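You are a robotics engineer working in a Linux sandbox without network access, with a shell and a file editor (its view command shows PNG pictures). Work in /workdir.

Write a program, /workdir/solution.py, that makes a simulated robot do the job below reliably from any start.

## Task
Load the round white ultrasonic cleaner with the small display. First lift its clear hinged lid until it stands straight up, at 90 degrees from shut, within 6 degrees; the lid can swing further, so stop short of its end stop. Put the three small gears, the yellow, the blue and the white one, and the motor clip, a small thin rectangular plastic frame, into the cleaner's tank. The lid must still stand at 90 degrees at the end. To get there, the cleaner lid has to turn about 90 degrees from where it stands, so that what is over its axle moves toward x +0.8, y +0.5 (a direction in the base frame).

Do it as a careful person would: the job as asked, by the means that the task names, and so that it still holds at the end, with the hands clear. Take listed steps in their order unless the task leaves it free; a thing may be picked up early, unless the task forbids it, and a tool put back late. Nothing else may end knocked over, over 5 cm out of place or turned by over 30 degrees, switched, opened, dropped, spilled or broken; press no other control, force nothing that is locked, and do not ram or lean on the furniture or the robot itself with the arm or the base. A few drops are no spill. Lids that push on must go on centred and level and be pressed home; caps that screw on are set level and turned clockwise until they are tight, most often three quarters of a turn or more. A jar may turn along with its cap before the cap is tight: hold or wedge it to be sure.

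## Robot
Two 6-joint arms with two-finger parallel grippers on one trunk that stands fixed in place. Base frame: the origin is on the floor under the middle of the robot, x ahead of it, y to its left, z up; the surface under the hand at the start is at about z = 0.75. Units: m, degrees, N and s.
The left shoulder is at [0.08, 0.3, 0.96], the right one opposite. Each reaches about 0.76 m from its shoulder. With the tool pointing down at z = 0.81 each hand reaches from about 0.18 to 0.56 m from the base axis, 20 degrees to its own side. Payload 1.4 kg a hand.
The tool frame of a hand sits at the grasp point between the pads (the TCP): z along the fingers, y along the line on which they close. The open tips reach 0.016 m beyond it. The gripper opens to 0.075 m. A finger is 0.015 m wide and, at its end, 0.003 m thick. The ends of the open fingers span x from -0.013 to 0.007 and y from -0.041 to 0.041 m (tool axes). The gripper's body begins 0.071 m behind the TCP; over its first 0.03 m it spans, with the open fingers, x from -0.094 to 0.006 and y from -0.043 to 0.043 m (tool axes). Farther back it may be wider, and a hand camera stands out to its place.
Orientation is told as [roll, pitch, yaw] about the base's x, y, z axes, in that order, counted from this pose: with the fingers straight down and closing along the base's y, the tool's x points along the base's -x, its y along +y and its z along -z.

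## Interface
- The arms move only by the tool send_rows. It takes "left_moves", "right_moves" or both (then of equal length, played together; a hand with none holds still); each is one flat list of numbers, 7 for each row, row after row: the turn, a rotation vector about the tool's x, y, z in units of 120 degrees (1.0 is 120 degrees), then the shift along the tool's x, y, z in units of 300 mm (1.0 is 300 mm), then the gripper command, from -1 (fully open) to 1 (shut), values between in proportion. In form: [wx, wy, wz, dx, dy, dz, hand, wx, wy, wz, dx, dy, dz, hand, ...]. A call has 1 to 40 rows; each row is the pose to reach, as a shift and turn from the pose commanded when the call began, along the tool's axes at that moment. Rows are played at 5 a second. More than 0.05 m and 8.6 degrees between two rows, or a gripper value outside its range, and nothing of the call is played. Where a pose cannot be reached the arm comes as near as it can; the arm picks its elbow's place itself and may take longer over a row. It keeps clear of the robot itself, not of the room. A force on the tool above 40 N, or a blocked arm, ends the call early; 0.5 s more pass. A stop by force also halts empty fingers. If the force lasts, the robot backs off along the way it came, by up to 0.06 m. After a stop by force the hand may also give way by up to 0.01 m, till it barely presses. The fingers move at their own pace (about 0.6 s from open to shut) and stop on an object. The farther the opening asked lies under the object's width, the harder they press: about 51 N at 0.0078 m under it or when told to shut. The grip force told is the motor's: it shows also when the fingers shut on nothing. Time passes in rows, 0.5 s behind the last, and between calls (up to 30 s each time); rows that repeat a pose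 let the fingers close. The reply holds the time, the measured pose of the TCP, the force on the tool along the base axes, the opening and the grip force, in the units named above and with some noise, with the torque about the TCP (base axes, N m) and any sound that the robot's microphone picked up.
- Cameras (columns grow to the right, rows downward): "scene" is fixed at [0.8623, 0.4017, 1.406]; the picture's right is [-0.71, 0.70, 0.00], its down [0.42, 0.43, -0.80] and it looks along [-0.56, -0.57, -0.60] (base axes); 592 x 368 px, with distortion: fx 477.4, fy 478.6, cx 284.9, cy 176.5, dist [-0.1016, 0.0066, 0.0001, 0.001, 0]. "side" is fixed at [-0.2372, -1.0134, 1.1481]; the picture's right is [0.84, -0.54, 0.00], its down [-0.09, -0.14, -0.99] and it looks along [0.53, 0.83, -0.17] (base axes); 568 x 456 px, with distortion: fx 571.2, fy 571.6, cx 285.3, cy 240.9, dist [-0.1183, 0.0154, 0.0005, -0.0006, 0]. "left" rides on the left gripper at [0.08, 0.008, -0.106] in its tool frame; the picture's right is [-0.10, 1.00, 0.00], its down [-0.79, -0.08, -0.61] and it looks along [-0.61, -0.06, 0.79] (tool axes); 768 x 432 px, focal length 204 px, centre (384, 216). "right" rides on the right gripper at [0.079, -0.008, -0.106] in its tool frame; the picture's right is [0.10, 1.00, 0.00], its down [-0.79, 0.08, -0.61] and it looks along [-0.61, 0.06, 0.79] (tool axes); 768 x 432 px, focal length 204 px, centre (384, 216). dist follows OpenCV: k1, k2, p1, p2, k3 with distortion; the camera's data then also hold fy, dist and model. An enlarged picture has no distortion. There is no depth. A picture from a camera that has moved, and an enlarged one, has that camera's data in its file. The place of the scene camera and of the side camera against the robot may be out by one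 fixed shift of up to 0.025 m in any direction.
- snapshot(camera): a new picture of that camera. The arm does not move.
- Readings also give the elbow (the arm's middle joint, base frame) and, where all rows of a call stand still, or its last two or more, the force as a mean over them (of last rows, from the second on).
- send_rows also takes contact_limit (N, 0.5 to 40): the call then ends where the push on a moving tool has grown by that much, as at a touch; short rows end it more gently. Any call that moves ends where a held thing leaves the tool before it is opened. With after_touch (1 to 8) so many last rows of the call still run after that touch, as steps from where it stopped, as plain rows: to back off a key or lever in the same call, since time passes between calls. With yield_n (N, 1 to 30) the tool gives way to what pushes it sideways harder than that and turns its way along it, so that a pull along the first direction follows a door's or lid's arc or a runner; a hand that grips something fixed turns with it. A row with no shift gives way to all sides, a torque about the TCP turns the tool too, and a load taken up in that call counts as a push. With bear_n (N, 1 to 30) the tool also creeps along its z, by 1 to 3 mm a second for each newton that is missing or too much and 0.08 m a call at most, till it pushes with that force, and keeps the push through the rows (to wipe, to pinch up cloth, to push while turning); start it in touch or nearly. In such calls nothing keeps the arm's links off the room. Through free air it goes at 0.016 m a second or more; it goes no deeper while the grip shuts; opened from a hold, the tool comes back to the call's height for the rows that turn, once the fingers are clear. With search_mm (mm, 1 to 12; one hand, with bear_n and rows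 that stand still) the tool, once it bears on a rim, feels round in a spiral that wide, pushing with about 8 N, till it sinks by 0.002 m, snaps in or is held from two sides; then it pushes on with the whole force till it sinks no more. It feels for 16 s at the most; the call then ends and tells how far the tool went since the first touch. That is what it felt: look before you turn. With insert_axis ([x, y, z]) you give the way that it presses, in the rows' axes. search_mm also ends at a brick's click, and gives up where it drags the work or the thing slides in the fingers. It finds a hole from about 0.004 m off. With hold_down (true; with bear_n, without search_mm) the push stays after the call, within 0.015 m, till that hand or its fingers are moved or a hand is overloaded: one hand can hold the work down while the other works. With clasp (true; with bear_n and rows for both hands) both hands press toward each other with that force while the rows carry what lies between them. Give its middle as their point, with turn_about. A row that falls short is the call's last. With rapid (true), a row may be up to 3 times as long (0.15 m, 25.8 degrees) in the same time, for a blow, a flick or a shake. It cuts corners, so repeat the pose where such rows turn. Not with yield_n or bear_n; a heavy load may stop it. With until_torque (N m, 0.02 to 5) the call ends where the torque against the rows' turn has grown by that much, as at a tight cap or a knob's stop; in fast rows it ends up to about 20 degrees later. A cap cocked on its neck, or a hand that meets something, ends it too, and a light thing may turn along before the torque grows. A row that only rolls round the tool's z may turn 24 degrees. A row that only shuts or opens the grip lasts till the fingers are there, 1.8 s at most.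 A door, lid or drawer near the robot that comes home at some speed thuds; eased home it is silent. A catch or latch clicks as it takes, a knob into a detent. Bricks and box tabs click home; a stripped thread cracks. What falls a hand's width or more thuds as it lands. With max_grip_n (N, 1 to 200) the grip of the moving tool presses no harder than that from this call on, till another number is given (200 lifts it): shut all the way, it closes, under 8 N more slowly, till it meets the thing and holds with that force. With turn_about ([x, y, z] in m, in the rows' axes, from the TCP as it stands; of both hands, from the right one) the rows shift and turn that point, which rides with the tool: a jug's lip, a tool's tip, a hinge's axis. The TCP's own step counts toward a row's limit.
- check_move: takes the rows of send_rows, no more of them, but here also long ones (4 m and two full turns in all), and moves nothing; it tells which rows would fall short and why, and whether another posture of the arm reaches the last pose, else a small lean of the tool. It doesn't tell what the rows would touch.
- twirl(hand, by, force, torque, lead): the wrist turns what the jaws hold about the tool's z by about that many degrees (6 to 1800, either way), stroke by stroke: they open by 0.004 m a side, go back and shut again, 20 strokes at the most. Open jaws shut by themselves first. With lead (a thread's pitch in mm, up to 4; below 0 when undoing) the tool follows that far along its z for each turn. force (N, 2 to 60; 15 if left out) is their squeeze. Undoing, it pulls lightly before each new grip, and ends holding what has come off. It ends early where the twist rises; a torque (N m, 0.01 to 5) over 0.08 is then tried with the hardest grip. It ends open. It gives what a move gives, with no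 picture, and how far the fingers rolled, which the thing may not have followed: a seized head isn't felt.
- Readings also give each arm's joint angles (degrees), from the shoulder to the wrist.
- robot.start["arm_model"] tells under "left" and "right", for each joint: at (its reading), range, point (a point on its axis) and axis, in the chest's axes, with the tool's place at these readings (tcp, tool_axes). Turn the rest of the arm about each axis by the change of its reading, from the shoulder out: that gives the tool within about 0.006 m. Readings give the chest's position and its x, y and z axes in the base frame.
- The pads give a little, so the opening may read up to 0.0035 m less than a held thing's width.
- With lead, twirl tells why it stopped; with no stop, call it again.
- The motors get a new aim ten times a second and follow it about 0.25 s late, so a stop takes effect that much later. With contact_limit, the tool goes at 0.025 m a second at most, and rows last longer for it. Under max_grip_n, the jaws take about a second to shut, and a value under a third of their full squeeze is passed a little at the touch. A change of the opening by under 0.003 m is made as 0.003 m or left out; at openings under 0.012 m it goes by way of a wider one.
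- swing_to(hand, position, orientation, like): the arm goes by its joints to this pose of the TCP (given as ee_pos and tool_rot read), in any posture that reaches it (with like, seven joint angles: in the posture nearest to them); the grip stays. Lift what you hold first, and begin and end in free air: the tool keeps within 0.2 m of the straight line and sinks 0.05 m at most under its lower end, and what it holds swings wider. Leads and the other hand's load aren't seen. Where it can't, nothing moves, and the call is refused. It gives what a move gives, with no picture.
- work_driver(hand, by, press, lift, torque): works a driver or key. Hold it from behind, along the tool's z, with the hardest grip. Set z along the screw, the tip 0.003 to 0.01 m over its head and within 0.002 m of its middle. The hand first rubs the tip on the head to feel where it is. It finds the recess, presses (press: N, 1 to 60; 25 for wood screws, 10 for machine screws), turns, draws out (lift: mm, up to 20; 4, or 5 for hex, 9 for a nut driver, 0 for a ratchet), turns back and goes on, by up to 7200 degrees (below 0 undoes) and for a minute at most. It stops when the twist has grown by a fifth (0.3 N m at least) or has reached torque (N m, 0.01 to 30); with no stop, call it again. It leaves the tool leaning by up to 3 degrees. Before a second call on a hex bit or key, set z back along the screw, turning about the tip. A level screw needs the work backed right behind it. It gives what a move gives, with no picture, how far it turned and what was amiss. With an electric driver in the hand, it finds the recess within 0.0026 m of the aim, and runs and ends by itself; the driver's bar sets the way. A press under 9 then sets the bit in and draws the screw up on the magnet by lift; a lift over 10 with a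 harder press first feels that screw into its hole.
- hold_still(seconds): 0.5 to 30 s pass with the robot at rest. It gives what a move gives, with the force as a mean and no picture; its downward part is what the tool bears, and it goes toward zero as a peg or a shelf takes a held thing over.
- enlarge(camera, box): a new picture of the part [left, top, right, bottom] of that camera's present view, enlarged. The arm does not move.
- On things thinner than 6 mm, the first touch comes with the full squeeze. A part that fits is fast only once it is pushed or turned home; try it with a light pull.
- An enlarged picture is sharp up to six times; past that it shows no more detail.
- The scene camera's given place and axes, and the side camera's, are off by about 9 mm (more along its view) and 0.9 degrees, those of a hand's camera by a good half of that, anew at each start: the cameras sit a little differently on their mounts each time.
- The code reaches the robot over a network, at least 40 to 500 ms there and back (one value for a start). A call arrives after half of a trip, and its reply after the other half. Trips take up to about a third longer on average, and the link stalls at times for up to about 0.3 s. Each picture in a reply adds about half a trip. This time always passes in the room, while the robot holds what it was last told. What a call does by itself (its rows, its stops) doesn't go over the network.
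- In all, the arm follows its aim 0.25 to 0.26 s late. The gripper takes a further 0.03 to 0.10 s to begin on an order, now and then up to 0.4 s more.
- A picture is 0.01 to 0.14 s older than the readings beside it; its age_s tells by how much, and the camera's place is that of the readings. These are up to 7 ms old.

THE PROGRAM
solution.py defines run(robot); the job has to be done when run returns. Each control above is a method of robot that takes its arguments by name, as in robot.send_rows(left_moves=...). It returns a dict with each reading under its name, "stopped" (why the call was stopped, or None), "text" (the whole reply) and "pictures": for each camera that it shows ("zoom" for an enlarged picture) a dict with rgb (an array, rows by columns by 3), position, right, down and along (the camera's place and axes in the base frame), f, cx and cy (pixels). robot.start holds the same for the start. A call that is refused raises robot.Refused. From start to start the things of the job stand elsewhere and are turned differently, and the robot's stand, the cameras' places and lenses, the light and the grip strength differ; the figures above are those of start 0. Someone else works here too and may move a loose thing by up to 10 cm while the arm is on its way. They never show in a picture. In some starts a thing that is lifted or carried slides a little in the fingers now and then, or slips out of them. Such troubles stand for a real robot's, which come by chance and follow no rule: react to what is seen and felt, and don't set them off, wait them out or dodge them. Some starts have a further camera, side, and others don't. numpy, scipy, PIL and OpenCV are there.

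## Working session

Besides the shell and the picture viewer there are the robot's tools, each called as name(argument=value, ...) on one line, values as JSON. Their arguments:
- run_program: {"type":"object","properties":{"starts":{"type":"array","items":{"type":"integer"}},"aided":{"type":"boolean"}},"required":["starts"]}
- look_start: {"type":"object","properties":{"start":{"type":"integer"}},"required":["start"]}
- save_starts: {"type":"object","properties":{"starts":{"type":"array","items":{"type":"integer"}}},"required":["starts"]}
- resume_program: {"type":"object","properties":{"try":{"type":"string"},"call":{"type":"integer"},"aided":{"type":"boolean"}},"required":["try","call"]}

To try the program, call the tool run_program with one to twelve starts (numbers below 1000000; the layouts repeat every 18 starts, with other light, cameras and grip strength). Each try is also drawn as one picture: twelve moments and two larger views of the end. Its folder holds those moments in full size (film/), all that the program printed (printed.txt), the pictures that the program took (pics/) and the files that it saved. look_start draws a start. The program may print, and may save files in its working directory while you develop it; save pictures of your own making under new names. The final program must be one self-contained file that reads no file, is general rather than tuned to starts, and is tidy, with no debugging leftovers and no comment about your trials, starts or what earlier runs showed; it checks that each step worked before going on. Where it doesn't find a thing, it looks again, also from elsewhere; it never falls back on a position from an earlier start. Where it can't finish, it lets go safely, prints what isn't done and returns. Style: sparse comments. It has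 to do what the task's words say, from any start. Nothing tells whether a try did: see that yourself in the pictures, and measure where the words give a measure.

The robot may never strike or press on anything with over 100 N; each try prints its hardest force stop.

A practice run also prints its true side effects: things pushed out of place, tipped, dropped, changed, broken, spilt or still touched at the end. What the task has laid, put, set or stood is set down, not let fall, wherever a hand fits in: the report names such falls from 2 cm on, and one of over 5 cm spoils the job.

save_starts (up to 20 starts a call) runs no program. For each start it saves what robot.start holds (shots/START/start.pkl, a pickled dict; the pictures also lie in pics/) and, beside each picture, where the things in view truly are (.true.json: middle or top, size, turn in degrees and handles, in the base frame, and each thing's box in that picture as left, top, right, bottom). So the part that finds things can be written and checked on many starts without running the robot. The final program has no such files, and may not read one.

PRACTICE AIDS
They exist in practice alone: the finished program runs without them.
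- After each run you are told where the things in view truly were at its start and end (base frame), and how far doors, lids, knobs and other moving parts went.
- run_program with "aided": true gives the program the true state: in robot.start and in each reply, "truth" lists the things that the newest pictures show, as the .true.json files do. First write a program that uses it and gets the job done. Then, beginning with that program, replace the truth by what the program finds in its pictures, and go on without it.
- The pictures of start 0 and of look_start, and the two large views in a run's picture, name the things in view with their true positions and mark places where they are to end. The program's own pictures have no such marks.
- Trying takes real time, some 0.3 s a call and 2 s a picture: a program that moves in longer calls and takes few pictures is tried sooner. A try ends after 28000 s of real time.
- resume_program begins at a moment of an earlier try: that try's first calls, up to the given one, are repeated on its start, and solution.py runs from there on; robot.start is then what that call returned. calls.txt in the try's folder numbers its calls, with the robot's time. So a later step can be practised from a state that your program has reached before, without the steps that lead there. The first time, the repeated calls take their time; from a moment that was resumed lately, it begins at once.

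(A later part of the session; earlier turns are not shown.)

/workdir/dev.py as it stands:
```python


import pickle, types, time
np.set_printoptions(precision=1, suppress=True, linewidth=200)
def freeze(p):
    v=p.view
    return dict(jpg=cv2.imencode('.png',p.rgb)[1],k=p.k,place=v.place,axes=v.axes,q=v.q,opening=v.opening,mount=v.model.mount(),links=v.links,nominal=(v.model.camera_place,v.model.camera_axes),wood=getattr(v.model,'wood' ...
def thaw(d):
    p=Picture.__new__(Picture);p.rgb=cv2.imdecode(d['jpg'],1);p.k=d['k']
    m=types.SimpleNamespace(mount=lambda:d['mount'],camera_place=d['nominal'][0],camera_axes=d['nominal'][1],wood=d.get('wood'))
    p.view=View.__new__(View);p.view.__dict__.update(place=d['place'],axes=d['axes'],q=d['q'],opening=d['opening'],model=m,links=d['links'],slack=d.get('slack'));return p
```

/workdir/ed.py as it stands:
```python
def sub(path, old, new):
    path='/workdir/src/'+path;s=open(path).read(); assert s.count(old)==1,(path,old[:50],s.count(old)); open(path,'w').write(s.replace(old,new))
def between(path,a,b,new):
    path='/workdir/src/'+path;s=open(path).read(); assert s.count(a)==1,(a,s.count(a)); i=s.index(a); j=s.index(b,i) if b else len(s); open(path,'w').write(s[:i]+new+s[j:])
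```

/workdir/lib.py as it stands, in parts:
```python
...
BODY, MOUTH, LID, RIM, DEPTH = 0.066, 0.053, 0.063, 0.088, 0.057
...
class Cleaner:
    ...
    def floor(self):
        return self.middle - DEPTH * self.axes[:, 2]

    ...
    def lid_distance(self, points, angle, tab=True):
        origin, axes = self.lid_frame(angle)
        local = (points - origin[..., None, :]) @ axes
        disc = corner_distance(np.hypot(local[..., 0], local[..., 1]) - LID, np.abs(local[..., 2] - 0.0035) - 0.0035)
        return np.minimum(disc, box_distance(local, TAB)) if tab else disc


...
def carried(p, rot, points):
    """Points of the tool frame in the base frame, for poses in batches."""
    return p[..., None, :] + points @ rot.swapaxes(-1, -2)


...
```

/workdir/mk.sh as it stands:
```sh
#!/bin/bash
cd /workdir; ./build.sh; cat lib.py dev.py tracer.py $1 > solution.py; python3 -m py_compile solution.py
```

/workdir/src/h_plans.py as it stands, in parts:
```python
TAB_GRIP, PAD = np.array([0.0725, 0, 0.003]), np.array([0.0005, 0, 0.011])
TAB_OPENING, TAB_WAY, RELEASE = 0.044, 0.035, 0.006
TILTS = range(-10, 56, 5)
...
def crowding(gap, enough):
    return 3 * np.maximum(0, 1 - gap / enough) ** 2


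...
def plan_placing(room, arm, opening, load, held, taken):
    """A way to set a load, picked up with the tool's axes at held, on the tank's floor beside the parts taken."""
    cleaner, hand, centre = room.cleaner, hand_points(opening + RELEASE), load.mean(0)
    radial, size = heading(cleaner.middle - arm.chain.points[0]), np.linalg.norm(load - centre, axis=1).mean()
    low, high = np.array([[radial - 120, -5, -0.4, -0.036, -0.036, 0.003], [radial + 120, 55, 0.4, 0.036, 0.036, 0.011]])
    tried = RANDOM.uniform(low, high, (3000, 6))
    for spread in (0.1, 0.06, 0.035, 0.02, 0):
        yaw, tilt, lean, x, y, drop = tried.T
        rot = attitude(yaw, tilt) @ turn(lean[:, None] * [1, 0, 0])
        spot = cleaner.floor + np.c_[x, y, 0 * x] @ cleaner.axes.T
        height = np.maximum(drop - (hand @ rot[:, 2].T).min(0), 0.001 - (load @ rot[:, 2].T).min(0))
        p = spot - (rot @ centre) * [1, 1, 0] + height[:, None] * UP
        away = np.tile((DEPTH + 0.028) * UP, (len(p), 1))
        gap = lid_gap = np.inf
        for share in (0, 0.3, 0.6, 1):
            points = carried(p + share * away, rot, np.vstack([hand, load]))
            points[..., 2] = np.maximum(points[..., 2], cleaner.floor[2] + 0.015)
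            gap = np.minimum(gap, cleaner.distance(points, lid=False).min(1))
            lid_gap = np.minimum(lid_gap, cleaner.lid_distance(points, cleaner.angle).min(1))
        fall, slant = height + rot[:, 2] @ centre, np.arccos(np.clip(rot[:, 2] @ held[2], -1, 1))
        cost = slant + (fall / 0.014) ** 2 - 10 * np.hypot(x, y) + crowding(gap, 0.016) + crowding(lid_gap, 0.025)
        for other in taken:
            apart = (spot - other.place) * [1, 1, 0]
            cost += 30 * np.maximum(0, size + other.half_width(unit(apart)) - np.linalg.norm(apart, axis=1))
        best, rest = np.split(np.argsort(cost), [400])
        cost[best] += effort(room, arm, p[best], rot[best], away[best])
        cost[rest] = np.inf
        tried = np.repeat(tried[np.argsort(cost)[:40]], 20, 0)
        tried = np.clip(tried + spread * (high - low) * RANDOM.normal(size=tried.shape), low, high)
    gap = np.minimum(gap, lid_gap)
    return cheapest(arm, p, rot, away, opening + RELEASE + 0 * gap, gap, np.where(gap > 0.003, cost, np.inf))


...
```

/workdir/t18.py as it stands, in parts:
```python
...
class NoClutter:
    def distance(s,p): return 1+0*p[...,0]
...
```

```bash
cd /workdir && python3 - <<'E'
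from ed import *
between('h_plans.py','        gap = lid_gap = np.inf','        for other in taken','''        points = np.hstack([carried(p + share * away, rot, hand) for share in (0, 0.3, 0.6, 1)])
        points[..., 2] = np.maximum(points[..., 2], cleaner.floor[2] + 0.015)
        gap, lid_gap = cleaner.distance(points, lid=False).min(1), cleaner.lid_distance(points, cleaner.angle).min(1)
        spread_out = np.linalg.norm((carried(p, rot, load) - cleaner.floor)[..., :2], axis=-1).max(1)
        fall, slant = height + rot[:, 2] @ centre, np.arccos(np.clip(rot[:, 2] @ held[2], -1, 1))
        cost = slant + (fall / 0.014) ** 2 - 10 * np.hypot(x, y) + crowding(MOUTH - spread_out, 0.012)
        cost += crowding(gap, 0.014) + crowding(lid_gap, 0.025) + 5 * (np.minimum(gap, lid_gap) < 0.003)
''')
sub('h_plans.py','np.where(gap > 0.003, cost, np.inf)','np.where(gap > 0.002, cost, np.inf)')
E
./mk.sh; export OMP_NUM_THREADS=1; (python3 t18.py 0 2 4 5 7  > /tmp/a.txt & python3 t18.py 1 11 12 14 16 >/tmp/b.txt; wait); cat /tmp/a.txt /tmp/b.txt | grep -E "motor|white" | cut -c1-130
```

```text
   white r grasp 0.3 gap 150 y8 t20 l0 | place 3.4s fall 7 1.3 gap  10 lid  22 y115 t15 l-13
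   motor r grasp 0.4 gap  32 y-47 t10 l-0 | place 3.4s fall 13 4.3 gap   6 lid  25 y116 t24 l-10
   white r grasp 0.1 gap  42 y24 t10 l-0 | place 3.1s fall 7 1.4 gap   9 lid  24 y83 t32 l-5
   motor r grasp 0.4 gap  51 y107 t10 l0 | place 3.3s fall 9 3.8 gap   8 lid  22 y83 t20 l-8
   white r grasp 0.5 gap 156 y11 t25 l0 | place 2.8s fall 8 1.4 gap   9 lid  27 y-29 t16 l18
   motor r grasp 0.3 gap   9 y19 t15 l0 | place 2.9s fall 11 4.6 gap   6 lid  21 y-28 t22 l16
   white r grasp 0.1 gap 130 y12 t10 l0 | place 2.7s fall 6 1.4 gap   9 lid  22 y22 t37 l1
   motor r grasp 0.3 gap 102 y88 t10 l0 | place 2.8s fall 12 4.2 gap   7 lid  22 y33 t28 l15
   white r grasp 0.7 gap 191 y10 t35 l0 | place 2.9s fall 9 1.7 gap   8 lid  23 y-39 t18 l21
   motor r grasp 0.1 gap  23 y41 t10 l0 | place 2.8s fall 15 5.0 gap   3 lid  10 y46 t25 l6
   white r grasp 0.1 gap 169 y10 t10 l0 | place 3.0s fall 9 1.5 gap  11 lid  23 y-33 t18 l14
   motor r grasp 0.1 gap 154 y27 t10 l0 | place 3.0s fall 11 4.3 gap   5 lid  25 y-31 t10 l11
   white r grasp 0.1 gap 180 y11 t10 l-0 | place 2.9s fall 12 2.2 gap   8 lid  26 y-21 t30 l19
   motor r grasp 0.2 gap  81 y63 t10 l-0 | place 3.0s fall 16 5.2 gap   5 lid  11 y56 t33 l12
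   white r grasp 1.1 gap 126 y7 t50 l0 | place 2.7s fall 8 1.4 gap   7 lid  23 y-14 t41 l2
   motor r grasp 0.2 gap  58 y-9 t10 l0 | place 3.1s fall 8 3.2 gap   6 lid  21 y-18 t13 l8
   white r grasp 0.3 gap  10 y27 t20 l0 | place 2.7s fall 5 0.7 gap  11 lid  22 y89 t22 l4
   motor r grasp 29.1 gap -16 y66 t55 l0 | place 2.8s fall 13 6.0 gap   4 lid  13 y88 t26 l1
   motor l grasp 2.4 gap  43 y-59 t55 l0 | place None
   white r grasp 0.9 gap 132 y9 t45 l-0 | place 2.9s fall 7 1.1 gap  10 lid  23 y-20 t31 l7
   motor r grasp 0.4 gap 103 y-78 t10 l0 | place 2.8s fall 8 3.9 gap   6 lid  20 y-26 t16 l11
```

```bash
cd /workdir && python3 - <<'E'
from ed import *
sub('h_plans.py','0.036, 0.036, 0.011]]','0.036, 0.036, 0.014]]')
sub('h_plans.py','np.where(gap > 0.002, cost, np.inf)','np.where(gap > 0.001, cost, np.inf)')
sub('h_plans.py','crowding(MOUTH - spread_out, 0.012)','crowding(MOUTH - spread_out, 0.01)')
sub('h_plans.py','cost += 30 * np.maximum','cost += 0.25 / size * np.maximum')
sub('h_plans.py','0.044, 0.035, 0.006','0.044, 0.035, 0.005')
E
./mk.sh; export OMP_NUM_THREADS=1; (python3 t18.py 0 4 5 7  > /tmp/a.txt & python3 t18.py 1 11 12 14 >/tmp/b.txt; wait); cat /tmp/a.txt /tmp/b.txt | grep -E "motor" | cut -c1-130; (timeout 450 python3 mock2.py 14 > /tmp/a.txt 2>&1 & timeout 450 python3 mock2.py 5:1 > /tmp/b.txt 2>&1; wait); cat /tmp/a.txt /tmp/b.txt
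```

```text
   motor r grasp 0.4 gap  32 y-47 t10 l-0 | place 2.7s fall 10 2.4 gap   8 lid  19 y123 t24 l-14
   motor r grasp 0.3 gap   9 y19 t15 l0 | place 2.8s fall 15 3.4 gap   7 lid  21 y-27 t21 l17
   motor r grasp 0.3 gap 102 y88 t10 l0 | place 2.7s fall 9 2.9 gap   7 lid  19 y29 t29 l4
   motor r grasp 0.1 gap  23 y41 t10 l0 | place 2.8s fall 18 4.0 gap   7 lid  21 y120 t16 l-20
   motor r grasp 0.1 gap 154 y27 t10 l0 | place 2.8s fall 11 2.5 gap   8 lid  21 y-29 t18 l12
   motor r grasp 0.2 gap  81 y63 t10 l-0 | place 2.8s fall 18 4.0 gap   7 lid  21 y-20 t22 l21
   motor r grasp 0.2 gap  58 y-9 t10 l0 | place 2.8s fall 11 2.3 gap   7 lid  25 y-21 t10 l8
   motor r grasp 29.1 gap -16 y66 t55 l0 | place 2.8s fall 13 4.6 gap   5 lid  13 y86 t27 l1
   motor l grasp 2.4 gap  43 y-59 t55 l0 | place None
mock: set yellow gear inside True drop 12
mock: set blue gear inside True drop 11
mock: set white gear inside True drop 9
mock: set motor clip inside True drop 24
clock 166 cpu 41 pics 53 ['KIN right 90.0', 'LID 90.0 true -0.0', 'LID 90.0 true -0.0']
14 lid 89.8
mock: slip yellow gear
mock: set yellow gear inside True drop 15
mock: set blue gear inside True drop 11
mock: set white gear inside True drop 13
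mock: set motor clip inside True drop 15
clock 186 cpu 44 pics 58 ['KIN left 89.7', 'LID 89.0 true -0.0', 'TROUBLE arm was stopped: held thing left tool send<follow<go', 'LID 89.0 true -0.0']
5 lid 89.1
```

```bash
cd /workdir && python3 - <<'E'
from ed import *
sub('h_plans.py','(fall / 0.014) ** 2 -','(fall / 0.016) ** 2 + (fall / 0.016) ** 6 -')
E
./mk.sh
```

```text
(no output)
```

run_program(starts=[20,23,32,21,25,29], aided=true)

```text
start 20: the program did not end by itself; ended at 319 s after 123 calls; force stops 0; side effects: motor clip is still touched; picture: runs/013_start20/film.png
truly, at the start (base frame, m): cleaner lid middle [0.482, 0.053, 0.842], turned to -0.0 degrees (shut 0.0, open 105.0); spur gear middle [0.549, -0.083, 0.753], turned 107.0 degrees; ultrasonic cleaner middle [0.465, 0.054, 0.794], turned -93.0 degrees; spur gear middle [0.551, -0.254, 0.753], turned -43.0 degrees; spur gear middle [0.45, -0.127, 0.753], turned -55.0 degrees; motor clip middle [0.292, -0.169, 0.753], turned 18.0 degrees; running chassis front left wheel middle [0.48, -0.292, 0.79], turned to 0.0 degrees (shut 0.0, open 360.0); sponge middle [0.371, -0.279, 0.762]; car power switch middle [0.502, -0.314, 0.8], slid to 0.0 (shut 0.0, open 0.008); running chassis middle [0.527, -0.321, 0.791], turned 25.0 degrees; running chassis front right wheel middle [0.534, -0.267, 0.79], turned to 0.0 degrees (shut 0.0, open 360.0); running chassis pinion gear middle [0.53, -0.355, 0.79], turned to 0.0 degrees (shut 0.0, open 360.0); running chassis rear left wheel middle [0.52, -0.377, 0.79], turned to 0.0 degrees (shut 0.0, open 360.0); running chassis drive gear middle [0.537, -0.342, 0.791], turned to 0.0 degrees (shut 0.0, open 360.0); pit stand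 middle [0.527, -0.322, 0.765], turned 25.0 degrees; running chassis rear right wheel middle [0.574, -0.352, 0.79], turned to 0.0 degrees (shut 0.0, open 360.0)
truly, at the end (base frame, m): cleaner lid middle [0.552, 0.049, 0.91], turned to 89.6 degrees (shut 0.0, open 105.0); spur gear middle [0.491, 0.056, 0.787], turned 155.0 degrees; ultrasonic cleaner middle [0.465, 0.054, 0.794], turned -93.0 degrees; spur gear middle [0.497, 0.039, 0.787], turned 83.0 degrees; spur gear middle [0.496, 0.07, 0.789], turned 4.0 degrees; motor clip middle [0.293, -0.175, 0.848], turned 21.0 degrees; sponge middle [0.371, -0.279, 0.762]; running chassis front left wheel middle [0.48, -0.292, 0.79], turned to 0.0 degrees (shut 0.0, open 360.0); cleaner start button middle [0.397, 0.034, 0.786], slid to -0.0 (shut 0.0, open 0.002); ultrasonic cleaner plug middle [0.583, 0.159, 0.793], turned -45.0 degrees; car power switch middle [0.502, -0.314, 0.8], slid to 0.0 (shut 0.0, open 0.008); running chassis front right wheel middle [0.534, -0.267, 0.79], turned to 0.0 degrees (shut 0.0, open 360.0); ultrasonic cleaner cord middle [0.557, 0.097, 0.775]; running chassis middle [0.527, -0.321, 0.791], turned 25.0 degrees; pit stand middle [0.527, -0.322, 0.765], turned 25.0 degrees; running chassis drive gear middle [0.537, -0.342, 0.791], turned to 0.0 degrees (shut 0.0, open 360.0)
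truly, parts that move: cleaner lid turns from 0 (shut) to 105 (open) degrees: -0 at the start, -0 to 89.6 on the way, 89.6 at the end; running chassis front left wheel turns from 0 (shut) to 360 (open) degrees: 0 at the start, 0 to 0 on the way, 0 at the end; car power switch slides from 0 (shut) to 8 (open) mm: 0 at the start, 0 to 0 on the way, 0 at the end; running chassis front right wheel turns from 0 (shut) to 360 (open) degrees: 0 at the start, 0 to 0 on the way, 0 at the end; running chassis pinion gear turns from 0 (shut) to 360 (open) degrees: 0 at the start, 0 to 0 on the way, 0 at the end; running chassis rear left wheel turns from 0 (shut) to 360 (open) degrees: 0 at the start, 0 to 0 on the way, 0 at the end; running chassis drive gear turns from 0 (shut) to 360 (open) degrees: 0 at the start, 0 to 0 on the way, 0 at the end; running chassis rear right wheel turns from 0 (shut) to 360 (open) degrees: 0 at the start, 0 to 0 on the way, 0 at the end

start 23: the program ran to its end; ended at 488 s after 179 calls; force stops 0; side effects: none; picture: runs/013_start23/film.png
truly, at the start (base frame, m): cleaner lid middle [0.493, 0.081, 0.842], turned to -0.0 degrees (shut 0.0, open 105.0); spur gear middle [0.543, -0.13, 0.753], turned -110.0 degrees; ultrasonic cleaner middle [0.501, 0.066, 0.794], turned 25.0 degrees; spur gear middle [0.482, -0.253, 0.753], turned -67.0 degrees; spur gear middle [0.546, -0.197, 0.753], turned 158.0 degrees; motor clip middle [0.349, -0.147, 0.753], turned -179.0 degrees; running chassis front left wheel middle [0.48, -0.292, 0.79], turned to 0.0 degrees (shut 0.0, open 360.0); sponge middle [0.371, -0.279, 0.762]; running chassis middle [0.527, -0.321, 0.791], turned 25.0 degrees; running chassis front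 right wheel middle [0.534, -0.267, 0.79], turned to 0.0 degrees (shut 0.0, open 360.0); running chassis rear left wheel middle [0.52, -0.377, 0.79], turned to 0.0 degrees (shut 0.0, open 360.0); running chassis drive gear middle [0.537, -0.342, 0.791], turned to 0.0 degrees (shut 0.0, open 360.0); pit stand middle [0.527, -0.322, 0.765], turned 25.0 degrees; running chassis rear right wheel middle [0.574, -0.352, 0.79], turned to 0.0 degrees (shut 0.0, open 360.0); ultrasonic cleaner cord middle [0.511, 0.146, 0.782]; ultrasonic cleaner plug middle [0.583, 0.159, 0.793], turned -45.0 degrees
truly, at the end (base frame, m): cleaner lid middle [0.463, 0.146, 0.91], turned to 90.8 degrees (shut 0.0, open 105.0); spur gear middle [0.512, 0.104, 0.787], turned -108.0 degrees; ultrasonic cleaner middle [0.501, 0.065, 0.794], turned 25.0 degrees; spur gear middle [0.499, 0.092, 0.789], turned -128.0 degrees; spur gear middle [0.494, 0.108, 0.787], turned -178.0 degrees; motor clip middle [0.506, 0.102, 0.789], turned 114.0 degrees; running chassis front left wheel middle [0.48, -0.292, 0.79], turned to 0.0 degrees (shut 0.0, open 360.0); sponge middle [0.371, -0.279, 0.762]; car power switch middle [0.502, -0.314, 0.8], slid to 0.0 (shut 0.0, open 0.008); running chassis middle [0.527, -0.321, 0.791], turned 25.0 degrees; running chassis front right wheel middle [0.534, -0.267, 0.79], turned to 0.0 degrees (shut 0.0, open 360.0); running chassis rear left wheel middle [0.52, -0.377, 0.79], turned to 0.0 degrees (shut 0.0, open 360.0); running chassis drive gear middle [0.537, -0.342, 0.791], turned to 0.0 degrees (shut 0.0, open 360.0); pit stand middle [0.527, -0.322, 0.765], turned 25.0 degrees; running chassis rear right wheel middle [0.574, -0.352, 0.79], turned to 0.0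 degrees (shut 0.0, open 360.0); ultrasonic cleaner cord middle [0.511, 0.146, 0.782]
truly, parts that move: cleaner lid turns from 0 (shut) to 105 (open) degrees: -0 at the start, -0 to 90.8 on the way, 90.8 at the end; running chassis front left wheel turns from 0 (shut) to 360 (open) degrees: 0 at the start, 0 to 0 on the way, 0 at the end; running chassis front right wheel turns from 0 (shut) to 360 (open) degrees: 0 at the start, 0 to 0 on the way, 0 at the end; running chassis rear left wheel turns from 0 (shut) to 360 (open) degrees: 0 at the start, 0 to 0 on the way, 0 at the end; running chassis drive gear turns from 0 (shut) to 360 (open) degrees: 0 at the start, 0 to 0 on the way, 0 at the end; running chassis rear right wheel turns from 0 (shut) to 360 (open) degrees: 0 at the start, 0 to 0 on the way, 0 at the end; car power switch slides from 0 (shut) to 8 (open) mm: 0 at the start, 0 to 0 on the way, 0 at the end; running chassis pinion gear turns from 0 (shut) to 360 (open) degrees: 0 at the start, 0 to 0 on the way, 0 at the end
clock 488 cpu 156 pics 65 ['KIN left 89.9', 'LID 88.0 true 90.7', 'TROUBLE  row 13 (right hand): held thing left tool; commande', 'LID 88.5 true 90.8']

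start 32: the program ran to its end; ended at 1442 s after 479 calls; force stops 0; side effects: none; picture: runs/013_start32/film.png
truly, at the start (base frame, m): cleaner lid middle [0.512, -0.133, 0.842], turned to -0.0 degrees (shut 0.0, open 105.0); spur gear middle [0.462, -0.04, 0.753], turned 124.0 degrees; ultrasonic cleaner middle [0.53, -0.133, 0.794], turned 87.0 degrees; spur gear middle [0.594, 0.1, 0.753], turned -141.0 degrees; spur gear middle [0.523, 0.002, 0.753], turned -49.0 degrees; motor clip middle [0.662, -0.028, 0.753], turned 10.0 degrees; size one-point-seven hex bit middle [0.42, 0.345, 0.767], turned -157.0 degrees; size two hex bit middle [0.43, 0.349, 0.767], turned -157.0 degrees; size two-point-four hex bit middle [0.439, 0.353, 0.767], turned -157.0 degrees; size six star bit middle [0.408, 0.373, 0.767], turned -157.0 degrees; size two-point-eight hex bit middle [0.449, 0.357, 0.767], turned -157.0 degrees; size eight star bit middle [0.418, 0.377, 0.767], turned -157.0 degrees; size ten star bit middle [0.427, 0.381, 0.767], turned -157.0 degrees; size fifteen star bit middle [0.437, 0.385, 0.767], turned -157.0 degrees; size two flat bit middle [0.396, 0.401, 0.767], turned -157.0 degrees; size two-point-four flat bit middle [0.406, 0.405, 0.767], turned -157.0 degrees
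truly, at the end (base frame, m): cleaner lid middle [0.509, -0.15, 0.842], turned to -0.0 degrees (shut 0.0, open 105.0); spur gear middle [0.499, -0.178, 0.787], turned 109.0 degrees; ultrasonic cleaner middle [0.526, -0.152, 0.794], turned 81.0 degrees; spur gear middle [0.515, -0.155, 0.787], turned -136.0 degrees; spur gear middle [0.522, -0.172, 0.787], turned 90.0 degrees; motor clip middle [0.674, -0.038, 0.753], turned 43.0 degrees; size one-point-seven hex bit middle [0.42, 0.345, 0.767], turned -157.0 degrees; size two hex bit middle [0.43, 0.349, 0.767], turned -157.0 degrees; size two-point-four hex bit middle [0.439, 0.353, 0.767], turned -157.0 degrees; size six star bit middle [0.408, 0.373, 0.767], turned -157.0 degrees; size eight star bit middle [0.418, 0.377, 0.767], turned -157.0 degrees; size two-point-eight hex bit middle [0.449, 0.357, 0.767], turned -157.0 degrees; size ten star bit middle [0.427, 0.381, 0.767], turned -157.0 degrees; size fifteen star bit middle [0.437, 0.385, 0.767], turned -157.0 degrees; size two flat bit middle [0.396, 0.401, 0.767], turned -157.0 degrees; bit case lid middle [0.341, 0.371, 0.758], turned to 178.0 degrees (shut 0.0, open 178.0)
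truly, parts that move: cleaner lid turns from 0 (shut) to 105 (open) degrees: -0 at the start, -0 to 93.6 on the way, -0 at the end; cleaner start button slides from 0 (shut) to 2 (open) mm: -0 at the start, -0 to -0 on the way, -0 at the end; running chassis front right wheel turns from 0 (shut) to 360 (open) degrees: 0 at the start, 0 to 0 on the way, 0 at the end; running chassis right steering knuckle turns from -20 (shut) to 20 (open) degrees: 0 at the start, 0 to 0 on the way, 0 at the end; running chassis front left wheel turns from 0 (shut) to 360 (open) degrees: 0 at the start, 0 to 0 on the way, 0 at the end; car power switch slides from 0 (shut) to 8 (open) mm: 0 at the start, 0 to 0 on the way, 0 at the end; running chassis left steering knuckle turns from -20 (shut) to 20 (open) degrees: -0 at the start, -0 to -0 on the way, -0 at the end; running chassis drive gear turns from 0 (shut) to 360 (open) degrees: 0 at the start, 0 to 0 on the way, 0 at the end
Not done: loading the white gear (the white gear is not to be seen)
Not done: loading the motor clip (row 9 steps farther than a row can; nothing moved)
Not done: keeping the lid upright (row 9 steps farther than a row can; nothing moved)
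clock 1426 cpu 593 pics 194 ['KIN right 90.1', 'LID 89.5 true 89.6', 'TROUBLE fingers missed blue gear pick<load<fetch', 'TROUBLE fingers missed white gear pick<load<fetch', 'TROUBLE white gear is not seen in tank fetch<attempt<_run_co', 'TROUBLE white gear is not to be seen find<load<fetch', 'TROUBLE white gear is not to be seen find<load<fetch', 'TROUBLE fingers missed motor clip pick<load<fetch']

start 21: the program ran to its end; ended at 505 s after 184 calls; force stops 0; side effects: spur gear was dropped, not set down; spur gear was let fall 8 cm into its place; picture: runs/013_start21/film.png
truly, at the start (base frame, m): cleaner lid middle [0.434, 0.023, 0.842], turned to -0.0 degrees (shut 0.0, open 105.0); spur gear middle [0.518, -0.144, 0.753], turned 162.0 degrees; ultrasonic cleaner middle [0.419, 0.013, 0.794], turned -57.0 degrees; spur gear middle [0.387, -0.168, 0.753], turned 176.0 degrees; spur gear middle [0.588, -0.27, 0.753], turned -27.0 degrees; motor clip middle [0.24, -0.205, 0.753], turned -30.0 degrees; running chassis front left wheel middle [0.445, -0.327, 0.79], turned to 0.0 degrees (shut 0.0, open 360.0); car power switch middle [0.467, -0.35, 0.8], slid to 0.0 (shut 0.0, open 0.008); sponge middle [0.336, -0.315, 0.762]; running chassis front right wheel middle [0.499, -0.302, 0.79], turned to 0.0 degrees (shut 0.0, open 360.0); running chassis middle [0.491, -0.357, 0.791], turned 25.0 degrees; running chassis drive gear middle [0.502, -0.377, 0.791], turned to 0.0 degrees (shut 0.0, open 360.0); running chassis pinion gear middle [0.495, -0.39, 0.79], turned to 0.0 degrees (shut 0.0, open 360.0); pit stand middle [0.491, -0.357, 0.765], turned 25.0 degrees; running chassis rear left wheel middle [0.484, -0.412, 0.79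], turned to 0.0 degrees (shut 0.0, open 360.0); running chassis rear right wheel middle [0.538, -0.387, 0.79], turned to 0.0 degrees (shut 0.0, open 360.0)
truly, at the end (base frame, m): cleaner lid middle [0.493, 0.061, 0.91], turned to 90.3 degrees (shut 0.0, open 105.0); spur gear middle [0.449, 0.023, 0.787], turned 140.0 degrees; ultrasonic cleaner middle [0.419, 0.013, 0.794], turned -57.0 degrees; spur gear middle [0.442, -0.01, 0.792], turned -81.0 degrees; spur gear middle [0.588, -0.27, 0.753], turned -27.0 degrees; motor clip middle [0.24, -0.205, 0.753], turned -30.0 degrees; stripped chassis front right wheel middle [0.675, -0.389, 0.762], turned to -0.0 degrees (shut 0.0, open 360.0); stripped chassis right steering knuckle middle [0.674, -0.395, 0.762], turned to 0.0 degrees (shut -20.0, open 20.0); stripped chassis middle [0.72, -0.42, 0.762], turned 89.0 degrees; size two-point-eight hex bit middle [0.748, -0.322, 0.767], turned 68.0 degrees; stripped chassis left steering knuckle middle [0.674, -0.443, 0.762], turned to 0.0 degrees (shut -20.0, open 20.0); stripped chassis drive gear middle [0.744, -0.419, 0.763], turned to -0.0 degrees (shut 0.0, open 360.0); size two-point-four hex bit middle [0.752, -0.313, 0.767], turned 68.0 degrees; stripped chassis front left wheel middle [0.674, -0.449, 0.762], turned to -0.0 degrees (shut 0.0, open 360.0); stripped chassis rear right wheel middle [0.769, -0.391, 0.762], turned to -0.0 degrees (shut 0.0, open 360.0); motor clip catch middle [0.731, -0.448, 0.769], slid to -0.0 (shut 0.0, open 0.002)
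truly, parts that move: cleaner lid turns from 0 (shut) to 105 (open) degrees: -0 at the start, -0 to 90.3 on the way, 90.3 at the end; running chassis front left wheel turns from 0 (shut) to 360 (open) degrees: 0 at the start, 0 to 0 on the way, 0 at the end; car power switch slides from 0 (shut) to 8 (open) mm: 0 at the start, 0 to 0 on the way, 0 at the end; running chassis front right wheel turns from 0 (shut) to 360 (open) degrees: 0 at the start, 0 to 0 on the way, 0 at the end; running chassis drive gear turns from 0 (shut) to 360 (open) degrees: 0 at the start, 0 to 0 on the way, 0 at the end; running chassis pinion gear turns from 0 (shut) to 360 (open) degrees: 0 at the start, 0 to 0 on the way, 0 at the end; running chassis rear left wheel turns from 0 (shut) to 360 (open) degrees: 0 at the start, 0 to 0 on the way, 0 at the end; running chassis rear right wheel turns from 0 (shut) to 360 (open) degrees: 0 at the start, 0 to 0 on the way, 0 at the end
Not done: loading the blue gear (no clear way for the arm)
Not done: loading the white gear (no clear way for the arm)
Not done: loading the motor clip (no clear way for the arm)
Not done: keeping the lid upright (no clear way for the arm)
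clock 504 cpu 266 pics 80 ['KIN right 89.6', 'LID 88.0 true 88.8', 'TROUBLE yellow gear is not seen in tank fetch<attempt<_run_c', 'TROUBLE  row 15 (right hand): held thing left tool; commande', 'TROUBLE blue gear is not to be seen find<load<fetch', 'TROUBLE no clear way for arm route<travel<view', 'TROUBLE no clear way for arm route<travel<view', 'TROUBLE no clear way for arm route<travel<view', 'TROUBLE no clear way for arm route<travel<view', 'TROUBLE no clear way for arm route<travel<view', 'TROUBLE no clear way for arm route<travel<view', 'TROUBLE no clear way for arm route<travel<view', 'TROUBLE no clear way for arm route<travel<view', 'TROUBLE no clear way for arm route<travel<view', 'TROUBLE no clear way for arm route<travel<view', 'TROUBLE no clear way for arm route<travel<view', 'TROUBLE no clear way for arm route<travel<view', 'TROUBLE no clear way for arm route<travel<view', 'TROUBLE no clear way for arm route<travel<view', 'TROUBLE no clear way for arm route<travel<view', 'TROUBLE no clear way for arm route<travel<view', 'TROUBLE no clear way for arm route<travel<view', 'TROUBLE no clear way for arm route<travel<view', 'TROUBLE no clear way for arm route<travel<view', 'TROUBLE no clear way for arm route<travel<view', 'TROUBLE no clear way for arm route<travel<view', 'TROUBLE no clear way for arm route<travel<view', 'TROUBLE no clear way for arm route<travel<view', 'TROUBLE no clear way for arm route<travel<view', 'TROUBLE no clear way for arm route<travel<view', 'TROUBLE no clear way for arm route<travel<view', 'TROUBLE no clear way for arm route<travel<view', 'TROUBLE no clear way for arm route<park<_run_code']

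start 25: the program did not end by itself; ended at 1277 s after 438 calls; force stops 0; side effects: none; picture: runs/013_start25/film.png
truly, at the start (base frame, m): cleaner lid middle [0.488, 0.081, 0.842], turned to -0.0 degrees (shut 0.0, open 105.0); spur gear middle [0.511, -0.167, 0.753], turned -25.0 degrees; ultrasonic cleaner middle [0.475, 0.069, 0.794], turned -49.0 degrees; spur gear middle [0.577, -0.098, 0.753], turned 75.0 degrees; spur gear middle [0.68, -0.189, 0.753], turned -82.0 degrees; motor clip middle [0.3, -0.2, 0.753], turned 129.0 degrees; sponge middle [0.407, -0.244, 0.762]; running chassis front left wheel middle [0.515, -0.256, 0.79], turned to 0.0 degrees (shut 0.0, open 360.0); car power switch middle [0.538, -0.279, 0.8], slid to 0.0 (shut 0.0, open 0.008); running chassis middle [0.562, -0.286, 0.791], turned 25.0 degrees; running chassis rear left wheel middle [0.555, -0.342, 0.79], turned to 0.0 degrees (shut 0.0, open 360.0); running chassis drive gear middle [0.573, -0.306, 0.791], turned to 0.0 degrees (shut 0.0, open 360.0); pit stand middle [0.562, -0.286, 0.765], turned 25.0 degrees; running chassis front right wheel middle [0.569, -0.231, 0.79], turned to 0.0 degrees (shut 0.0, open 360.0); running chassis rear right wheel middle [0.609, -0.316, 0.79], turned to 0.0 degrees (shut 0.0, open 360.0); ultrasonic cleaner cord middle [0.57, 0.155, 0.775]
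truly, at the end (base frame, m): cleaner lid middle [0.542, 0.127, 0.91], turned to 90.9 degrees (shut 0.0, open 105.0); spur gear middle [0.504, 0.086, 0.787], turned 72.0 degrees; ultrasonic cleaner middle [0.475, 0.069, 0.794], turned -49.0 degrees; spur gear middle [0.508, 0.106, 0.787], turned -171.0 degrees; spur gear middle [0.499, 0.103, 0.791], turned 72.0 degrees; motor clip middle [0.361, -0.173, 0.753], turned 133.0 degrees; cleaner start button middle [0.44, 0.007, 0.786], slid to -0.0 (shut 0.0, open 0.002); sponge middle [0.407, -0.244, 0.762]; running chassis front left wheel middle [0.515, -0.256, 0.79], turned to 0.0 degrees (shut 0.0, open 360.0); running chassis front right wheel middle [0.569, -0.231, 0.79], turned to 0.0 degrees (shut 0.0, open 360.0); car power switch middle [0.538, -0.279, 0.8], slid to 0.0 (shut 0.0, open 0.008); running chassis middle [0.562, -0.286, 0.791], turned 25.0 degrees; ultrasonic cleaner cord middle [0.57, 0.155, 0.775]; ultrasonic cleaner plug middle [0.619, 0.194, 0.793], turned -45.0 degrees; pit stand middle [0.562, -0.286, 0.765], turned 25.0 degrees; running chassis drive gear middle [0.573, -0.306, 0.791], turned to 0.0 degrees (shut 0.0, open 360.0)
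truly, parts that move: cleaner lid turns from 0 (shut) to 105 (open) degrees: -0 at the start, -0 to 90.9 on the way, 90.9 at the end; running chassis front left wheel turns from 0 (shut) to 360 (open) degrees: 0 at the start, 0 to 0 on the way, 0 at the end; car power switch slides from 0 (shut) to 8 (open) mm: 0 at the start, 0 to 0 on the way, 0 at the end; running chassis rear left wheel turns from 0 (shut) to 360 (open) degrees: 0 at the start, 0 to 0 on the way, 0 at the end; running chassis drive gear turns from 0 (shut) to 360 (open) degrees: 0 at the start, 0 to 0 on the way, 0 at the end; running chassis front right wheel turns from 0 (shut) to 360 (open) degrees: 0 at the start, 0 to 0 on the way, 0 at the end; running chassis rear right wheel turns from 0 (shut) to 360 (open) degrees: 0 at the start, 0 to 0 on the way, 0 at the end; running chassis pinion gear turns from 0 (shut) to 360 (open) degrees: 0 at the start, 0 to 0 on the way, 0 at the end

start 29: the program ran to its end; ended at 395 s after 137 calls; force stops 0; side effects: none; picture: runs/013_start29/film.png
truly, at the start (base frame, m): cleaner lid middle [0.478, 0.112, 0.842], turned to -0.0 degrees (shut 0.0, open 105.0); spur gear middle [0.571, -0.075, 0.753], turned 18.0 degrees; ultrasonic cleaner middle [0.469, 0.097, 0.794], turned -34.0 degrees; spur gear middle [0.479, -0.158, 0.753], turned -1.0 degrees; spur gear middle [0.532, -0.21, 0.753], turned -111.0 degrees; motor clip middle [0.324, -0.126, 0.753], turned -26.0 degrees; sponge middle [0.407, -0.244, 0.762]; running chassis front left wheel middle [0.515, -0.256, 0.79], turned to 0.0 degrees (shut 0.0, open 360.0); car power switch middle [0.538, -0.279, 0.8], slid to 0.0 (shut 0.0, open 0.008); running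 chassis rear left wheel middle [0.555, -0.342, 0.79], turned to 0.0 degrees (shut 0.0, open 360.0); running chassis middle [0.562, -0.286, 0.791], turned 25.0 degrees; running chassis pinion gear middle [0.565, -0.319, 0.79], turned to 0.0 degrees (shut 0.0, open 360.0); running chassis drive gear middle [0.573, -0.306, 0.791], turned to 0.0 degrees (shut 0.0, open 360.0); pit stand middle [0.562, -0.286, 0.765], turned 25.0 degrees; running chassis front right wheel middle [0.569, -0.231, 0.79], turned to 0.0 degrees (shut 0.0, open 360.0); ultrasonic cleaner cord middle [0.557, 0.175, 0.777]
truly, at the end (base frame, m): cleaner lid middle [0.518, 0.171, 0.91], turned to 91.4 degrees (shut 0.0, open 105.0); spur gear middle [0.491, 0.131, 0.787], turned 49.0 degrees; ultrasonic cleaner middle [0.469, 0.097, 0.794], turned -34.0 degrees; spur gear middle [0.506, 0.128, 0.787], turned 12.0 degrees; spur gear middle [0.48, 0.123, 0.789], turned -169.0 degrees; motor clip middle [0.48, 0.129, 0.789], turned -40.0 degrees; sponge middle [0.407, -0.244, 0.762]; running chassis front left wheel middle [0.515, -0.256, 0.79], turned to 0.0 degrees (shut 0.0, open 360.0); car power switch middle [0.538, -0.279, 0.8], slid to 0.0 (shut 0.0, open 0.008); running chassis middle [0.562, -0.286, 0.791], turned 25.0 degrees; running chassis rear left wheel middle [0.555, -0.342, 0.79], turned to 0.0 degrees (shut 0.0, open 360.0); running chassis pinion gear middle [0.565, -0.319, 0.79], turned to 0.0 degrees (shut 0.0, open 360.0); running chassis drive gear middle [0.573, -0.306, 0.791], turned to 0.0 degrees (shut 0.0, open 360.0); pit stand middle [0.562, -0.286, 0.765], turned 25.0 degrees; running chassis front right wheel middle [0.569, -0.231, 0.79], turned to 0.0 degrees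 (shut 0.0, open 360.0); ultrasonic cleaner cord middle [0.557, 0.175, 0.777]
truly, parts that move: cleaner lid turns from 0 (shut) to 105 (open) degrees: -0 at the start, -0 to 92.2 on the way, 91.4 at the end; running chassis front left wheel turns from 0 (shut) to 360 (open) degrees: 0 at the start, 0 to 0 on the way, 0 at the end; car power switch slides from 0 (shut) to 8 (open) mm: 0 at the start, 0 to 0 on the way, 0 at the end; running chassis rear left wheel turns from 0 (shut) to 360 (open) degrees: 0 at the start, 0 to 0 on the way, 0 at the end; running chassis pinion gear turns from 0 (shut) to 360 (open) degrees: 0 at the start, 0 to 0 on the way, 0 at the end; running chassis drive gear turns from 0 (shut) to 360 (open) degrees: 0 at the start, 0 to 0 on the way, 0 at the end; running chassis front right wheel turns from 0 (shut) to 360 (open) degrees: 0 at the start, 0 to 0 on the way, 0 at the end; cleaner start button slides from 0 (shut) to 2 (open) mm: -0 at the start, -0 to -0 on the way, -0 at the end
clock 395 cpu 116 pics 50 ['KIN right 89.8', 'LID 89.5 true 91.4', 'TROUBLE blue gear has been moved pick<load<fetch', 'LID 89.5 true 91.4']
```

```bash
cd /workdir; for r in 20 25; do ls runs/013_start$r; cat runs/013_start$r/printed.txt | tail -5; tail -3 runs/013_start$r/calls.txt; done; free -m; grep -vE "drift|   shift|   via" runs/013_start21/trace.txt | cut -c1-140 | sed -n 10,75p
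```

```text
calls.txt
film
film.png
pics
printed.txt
solution.py
121 312.4 s send_rows
122 315.9 s send_rows
123 318.4 s send_rows
calls.txt
film
film.png
pics
printed.txt
solution.py
436 1267.8 s enlarge
437 1276.9 s send_rows
438 1277.2 s enlarge
               total        used        free      shared  buff/cache   available
Mem:            3984         353        3468          13         383        3631
Swap:              0           0           0
   go withdraw<swing_lid<raise_lid miss [-1.4  0.5  3.8] F [-3.6, -3.1, -4.6] w43.9 t84
KIN right 89.6
   lidview#14 74.0 score 0.7 rival 0.5 [ 0.5  5.6 28.3]
   lidview#15 88.0 score 1.7 rival 0.6 [ 0.6 -4.1 28. ]
LID 88.0 true 88.8
  locate#17 yellow gear 0.94 [ 515.6 -143.7] off [ 1. -1.] links 7 el 69 z750
  plan_grasp right cost 0.2 gap 9 open 34 y-29 t10 l0
   go pick<load<fetch miss [ 0.6 -1.5 -0.4] F [0.1, -0.3, 2.1] w33.9 t106
  locate#19 yellow gear 0.98 [ 515.9 -144. ] off [ 0.2 -0.3] links 7 el 57 z750
   go close_in<pick<load miss [ 2.2 -1.3 -6.3] F [-0.1, 0.2, 4.3] w33.9 t111
   jaws 0.0 -> 16.5 14.4 N
   go withdraw<pick<load miss [1.8 1.1 4.7] F [0.1, -1.0, -1.5] w16.5 t118
  plan_placing right cost 1.1 gap 10 open 22 y-50 t23 l13
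   go set_down<load<fetch miss [ 1.5 -0.5 -0.2] F [0.0, -0.5, 1.7] w16.5 t128
   go close_in<set_down<load miss [-5.5 -6.4 -8.6] F [0.1, 0.5, 2.4] w16.5 t130
   go close_in<set_down<load miss [3.2 2.3 3.5] F [-1.6, -1.0, -0.6] w16.5 t132
   go close_in<set_down<load miss [ 0.1  0.1 -2.4] F [-2.2, -2.9, 3.8] w16.5 t133
   jaws 21.5 -> 21.5 0.0 N
   go withdraw<set_down<load miss [0.8 0.7 1.8] F [-0.6, -1.2, -2.2] w21.5 t139
  locate#22 yellow gear 0.38 [446.8  22. ] off [13.7 -0.8] links 7 el 78 z781
  locate#24 yellow gear 0.11 [447.8  15. ] off [14.7 -7.8] links 7 el 81 z781
  locate#26 yellow gear 0.38 [447.8  23.3] off [14.7  0.5] links 7 el 67 z781
TROUBLE yellow gear is not seen in tank fetch<attempt<_run_code
  locate#28 yellow gear 0.38 [447.   23.3] off [14.   0.5] links 7 el 77 z781
  locate#30 yellow gear 0.15 [445.   23.5] off [12.   0.8] links 7 el 78 z781
  locate#32 yellow gear 0.42 [446.5  22. ] off [13.5 -0.8] links 7 el 71 z781
  locate#34 blue gear 0.73 [ 384.8 -168.2] off [ 0.2 -0.3] links 7 el 71 z750
  plan_grasp right cost 0.1 gap 52 open 32 y22 t10 l0
   go pick<load<fetch miss [ 0.3 -0.2  0.1] F [0.3, 0.2, 1.8] w31.5 t185
  locate#36 blue gear 0.79 [ 384.6 -168.7] off [-0.2 -0.5] links 7 el 57 z750
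   go close_in<pick<load miss [ 0.7  0.2 -5.9] F [0.0, -0.2, 7.9] w31.5 t191
   jaws 0.0 -> 14.4 14.8 N
   go withdraw<pick<load miss [0.5 0.5 1.2] F [0.9, 1.5, -2.2] w14.4 t198
  plan_placing right cost 1.2 gap 10 open 19 y117 t22 l-13
  STOP stopped in row 15 (right hand): the held thing left the tool; the commanded pose is now th [0.2, 0.1, 0.4]
TROUBLE  row 15 (right hand): held thing left tool; commanded pose is now meas send<follow<travel
   jaws 0.0 -> 0.0 0.1 N
  locate#38 blue gear 0.11 [443.3  -6.7] off [ 10.2 -29.5] links 7 el 77 z781
  locate#40 blue gear 0.13 [434.5 -13.7] off [  1.5 -36.5] links 7 el 88 z781
  locate#42 blue gear 0.09 [442.8 -17. ] off [  9.7 -39.8] links 7 el 65 z781
  locate#52 blue gear 0.07 [ 500.9 -293.1] off [-12.    8.5] links 7 el 75 z750
  locate#54 blue gear 0.00 [ 507.  -100.7] off [-25. -25.] links 7 el 76 z750
survey left [12, 9, 10, 27, 26, 14, 14, 7, 11, 22, 25, 11, 10, 13, 10, 16, 10, 20, 19, 16, 17, 16, 18, 10, 9, 17, 13, 16, 15, 8, 10, 11, 9, 
TROUBLE blue gear is not to be seen find<load<fetch
TROUBLE no clear way for arm route<travel<view
TROUBLE no clear way for arm route<travel<view
TROUBLE no clear way for arm route<travel<view
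TROUBLE no clear way for arm route<travel<view
TROUBLE no clear way for arm route<travel<view
TROUBLE no clear way for arm route<travel<view
TROUBLE no clear way for arm route<travel<view
TROUBLE no clear way for arm route<travel<view
TROUBLE no clear way for arm route<travel<view
TROUBLE no clear way for arm route<travel<view
TROUBLE no clear way for arm route<travel<view
TROUBLE no clear way for arm route<travel<view
TROUBLE no clear way for arm route<travel<view
TROUBLE no clear way for arm route<travel<view
TROUBLE no clear way for arm route<travel<view
TROUBLE no clear way for arm route<travel<view
TROUBLE no clear way for arm route<travel<view
TROUBLE no clear way for arm route<travel<view
TROUBLE no clear way for arm route<travel<view
TROUBLE no clear way for arm route<travel<view
TROUBLE no clear way for arm route<travel<view
TROUBLE no clear way for arm route<travel<view
```

```bash
cd /workdir && ls && wc -l src/*.py dev.py tracer.py && ls runs | tail -20
```

```text
__pycache__
an1.py
an2.py
an3.py
an4.py
an5.py
an6.py
an7.py
base.py
build.sh
cal005.pkl
dev.py
ed.py
ex1.py
ex2.py
ex3.py
ex4.py
ex5.py
ld.py
lib.py
log.pkl
mk.sh
mock.py
mock2.py
mont.py
pics
pv.py
quad.pkl
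runs
shots
solution.py
src
start0
summ.py
t1.py
t10.py
t11.py
t12.py
t13.py
t14.py
t15.py
t16.py
t17.py
t18.py
t19.py
t2.py
t20.py
t21.py
t3.py
t30.py
t31.py
t32.py
t4.py
t5.py
t6.py
t7.py
t8.py
t9.py
trace.txt
tracer.py
v
x_basin.py
  132 src/a_geom.py
  289 src/b_calib.py
   45 src/c_hand.py
  162 src/d_arm.py
  168 src/e_cleaner.py
  125 src/f_parts.py
  137 src/g_room.py
  149 src/h_plans.py
  405 src/i_job.py
   11 dev.py
   64 tracer.py
 1687 total
006_start12
006_start14
006_start16
006_start2
006_start5
006_start7
007_start12
008_start1
009_start1
010_start12
010_start2
010_start5
011_start5
012_start12
013_start20
013_start21
013_start23
013_start25
013_start29
013_start32
```

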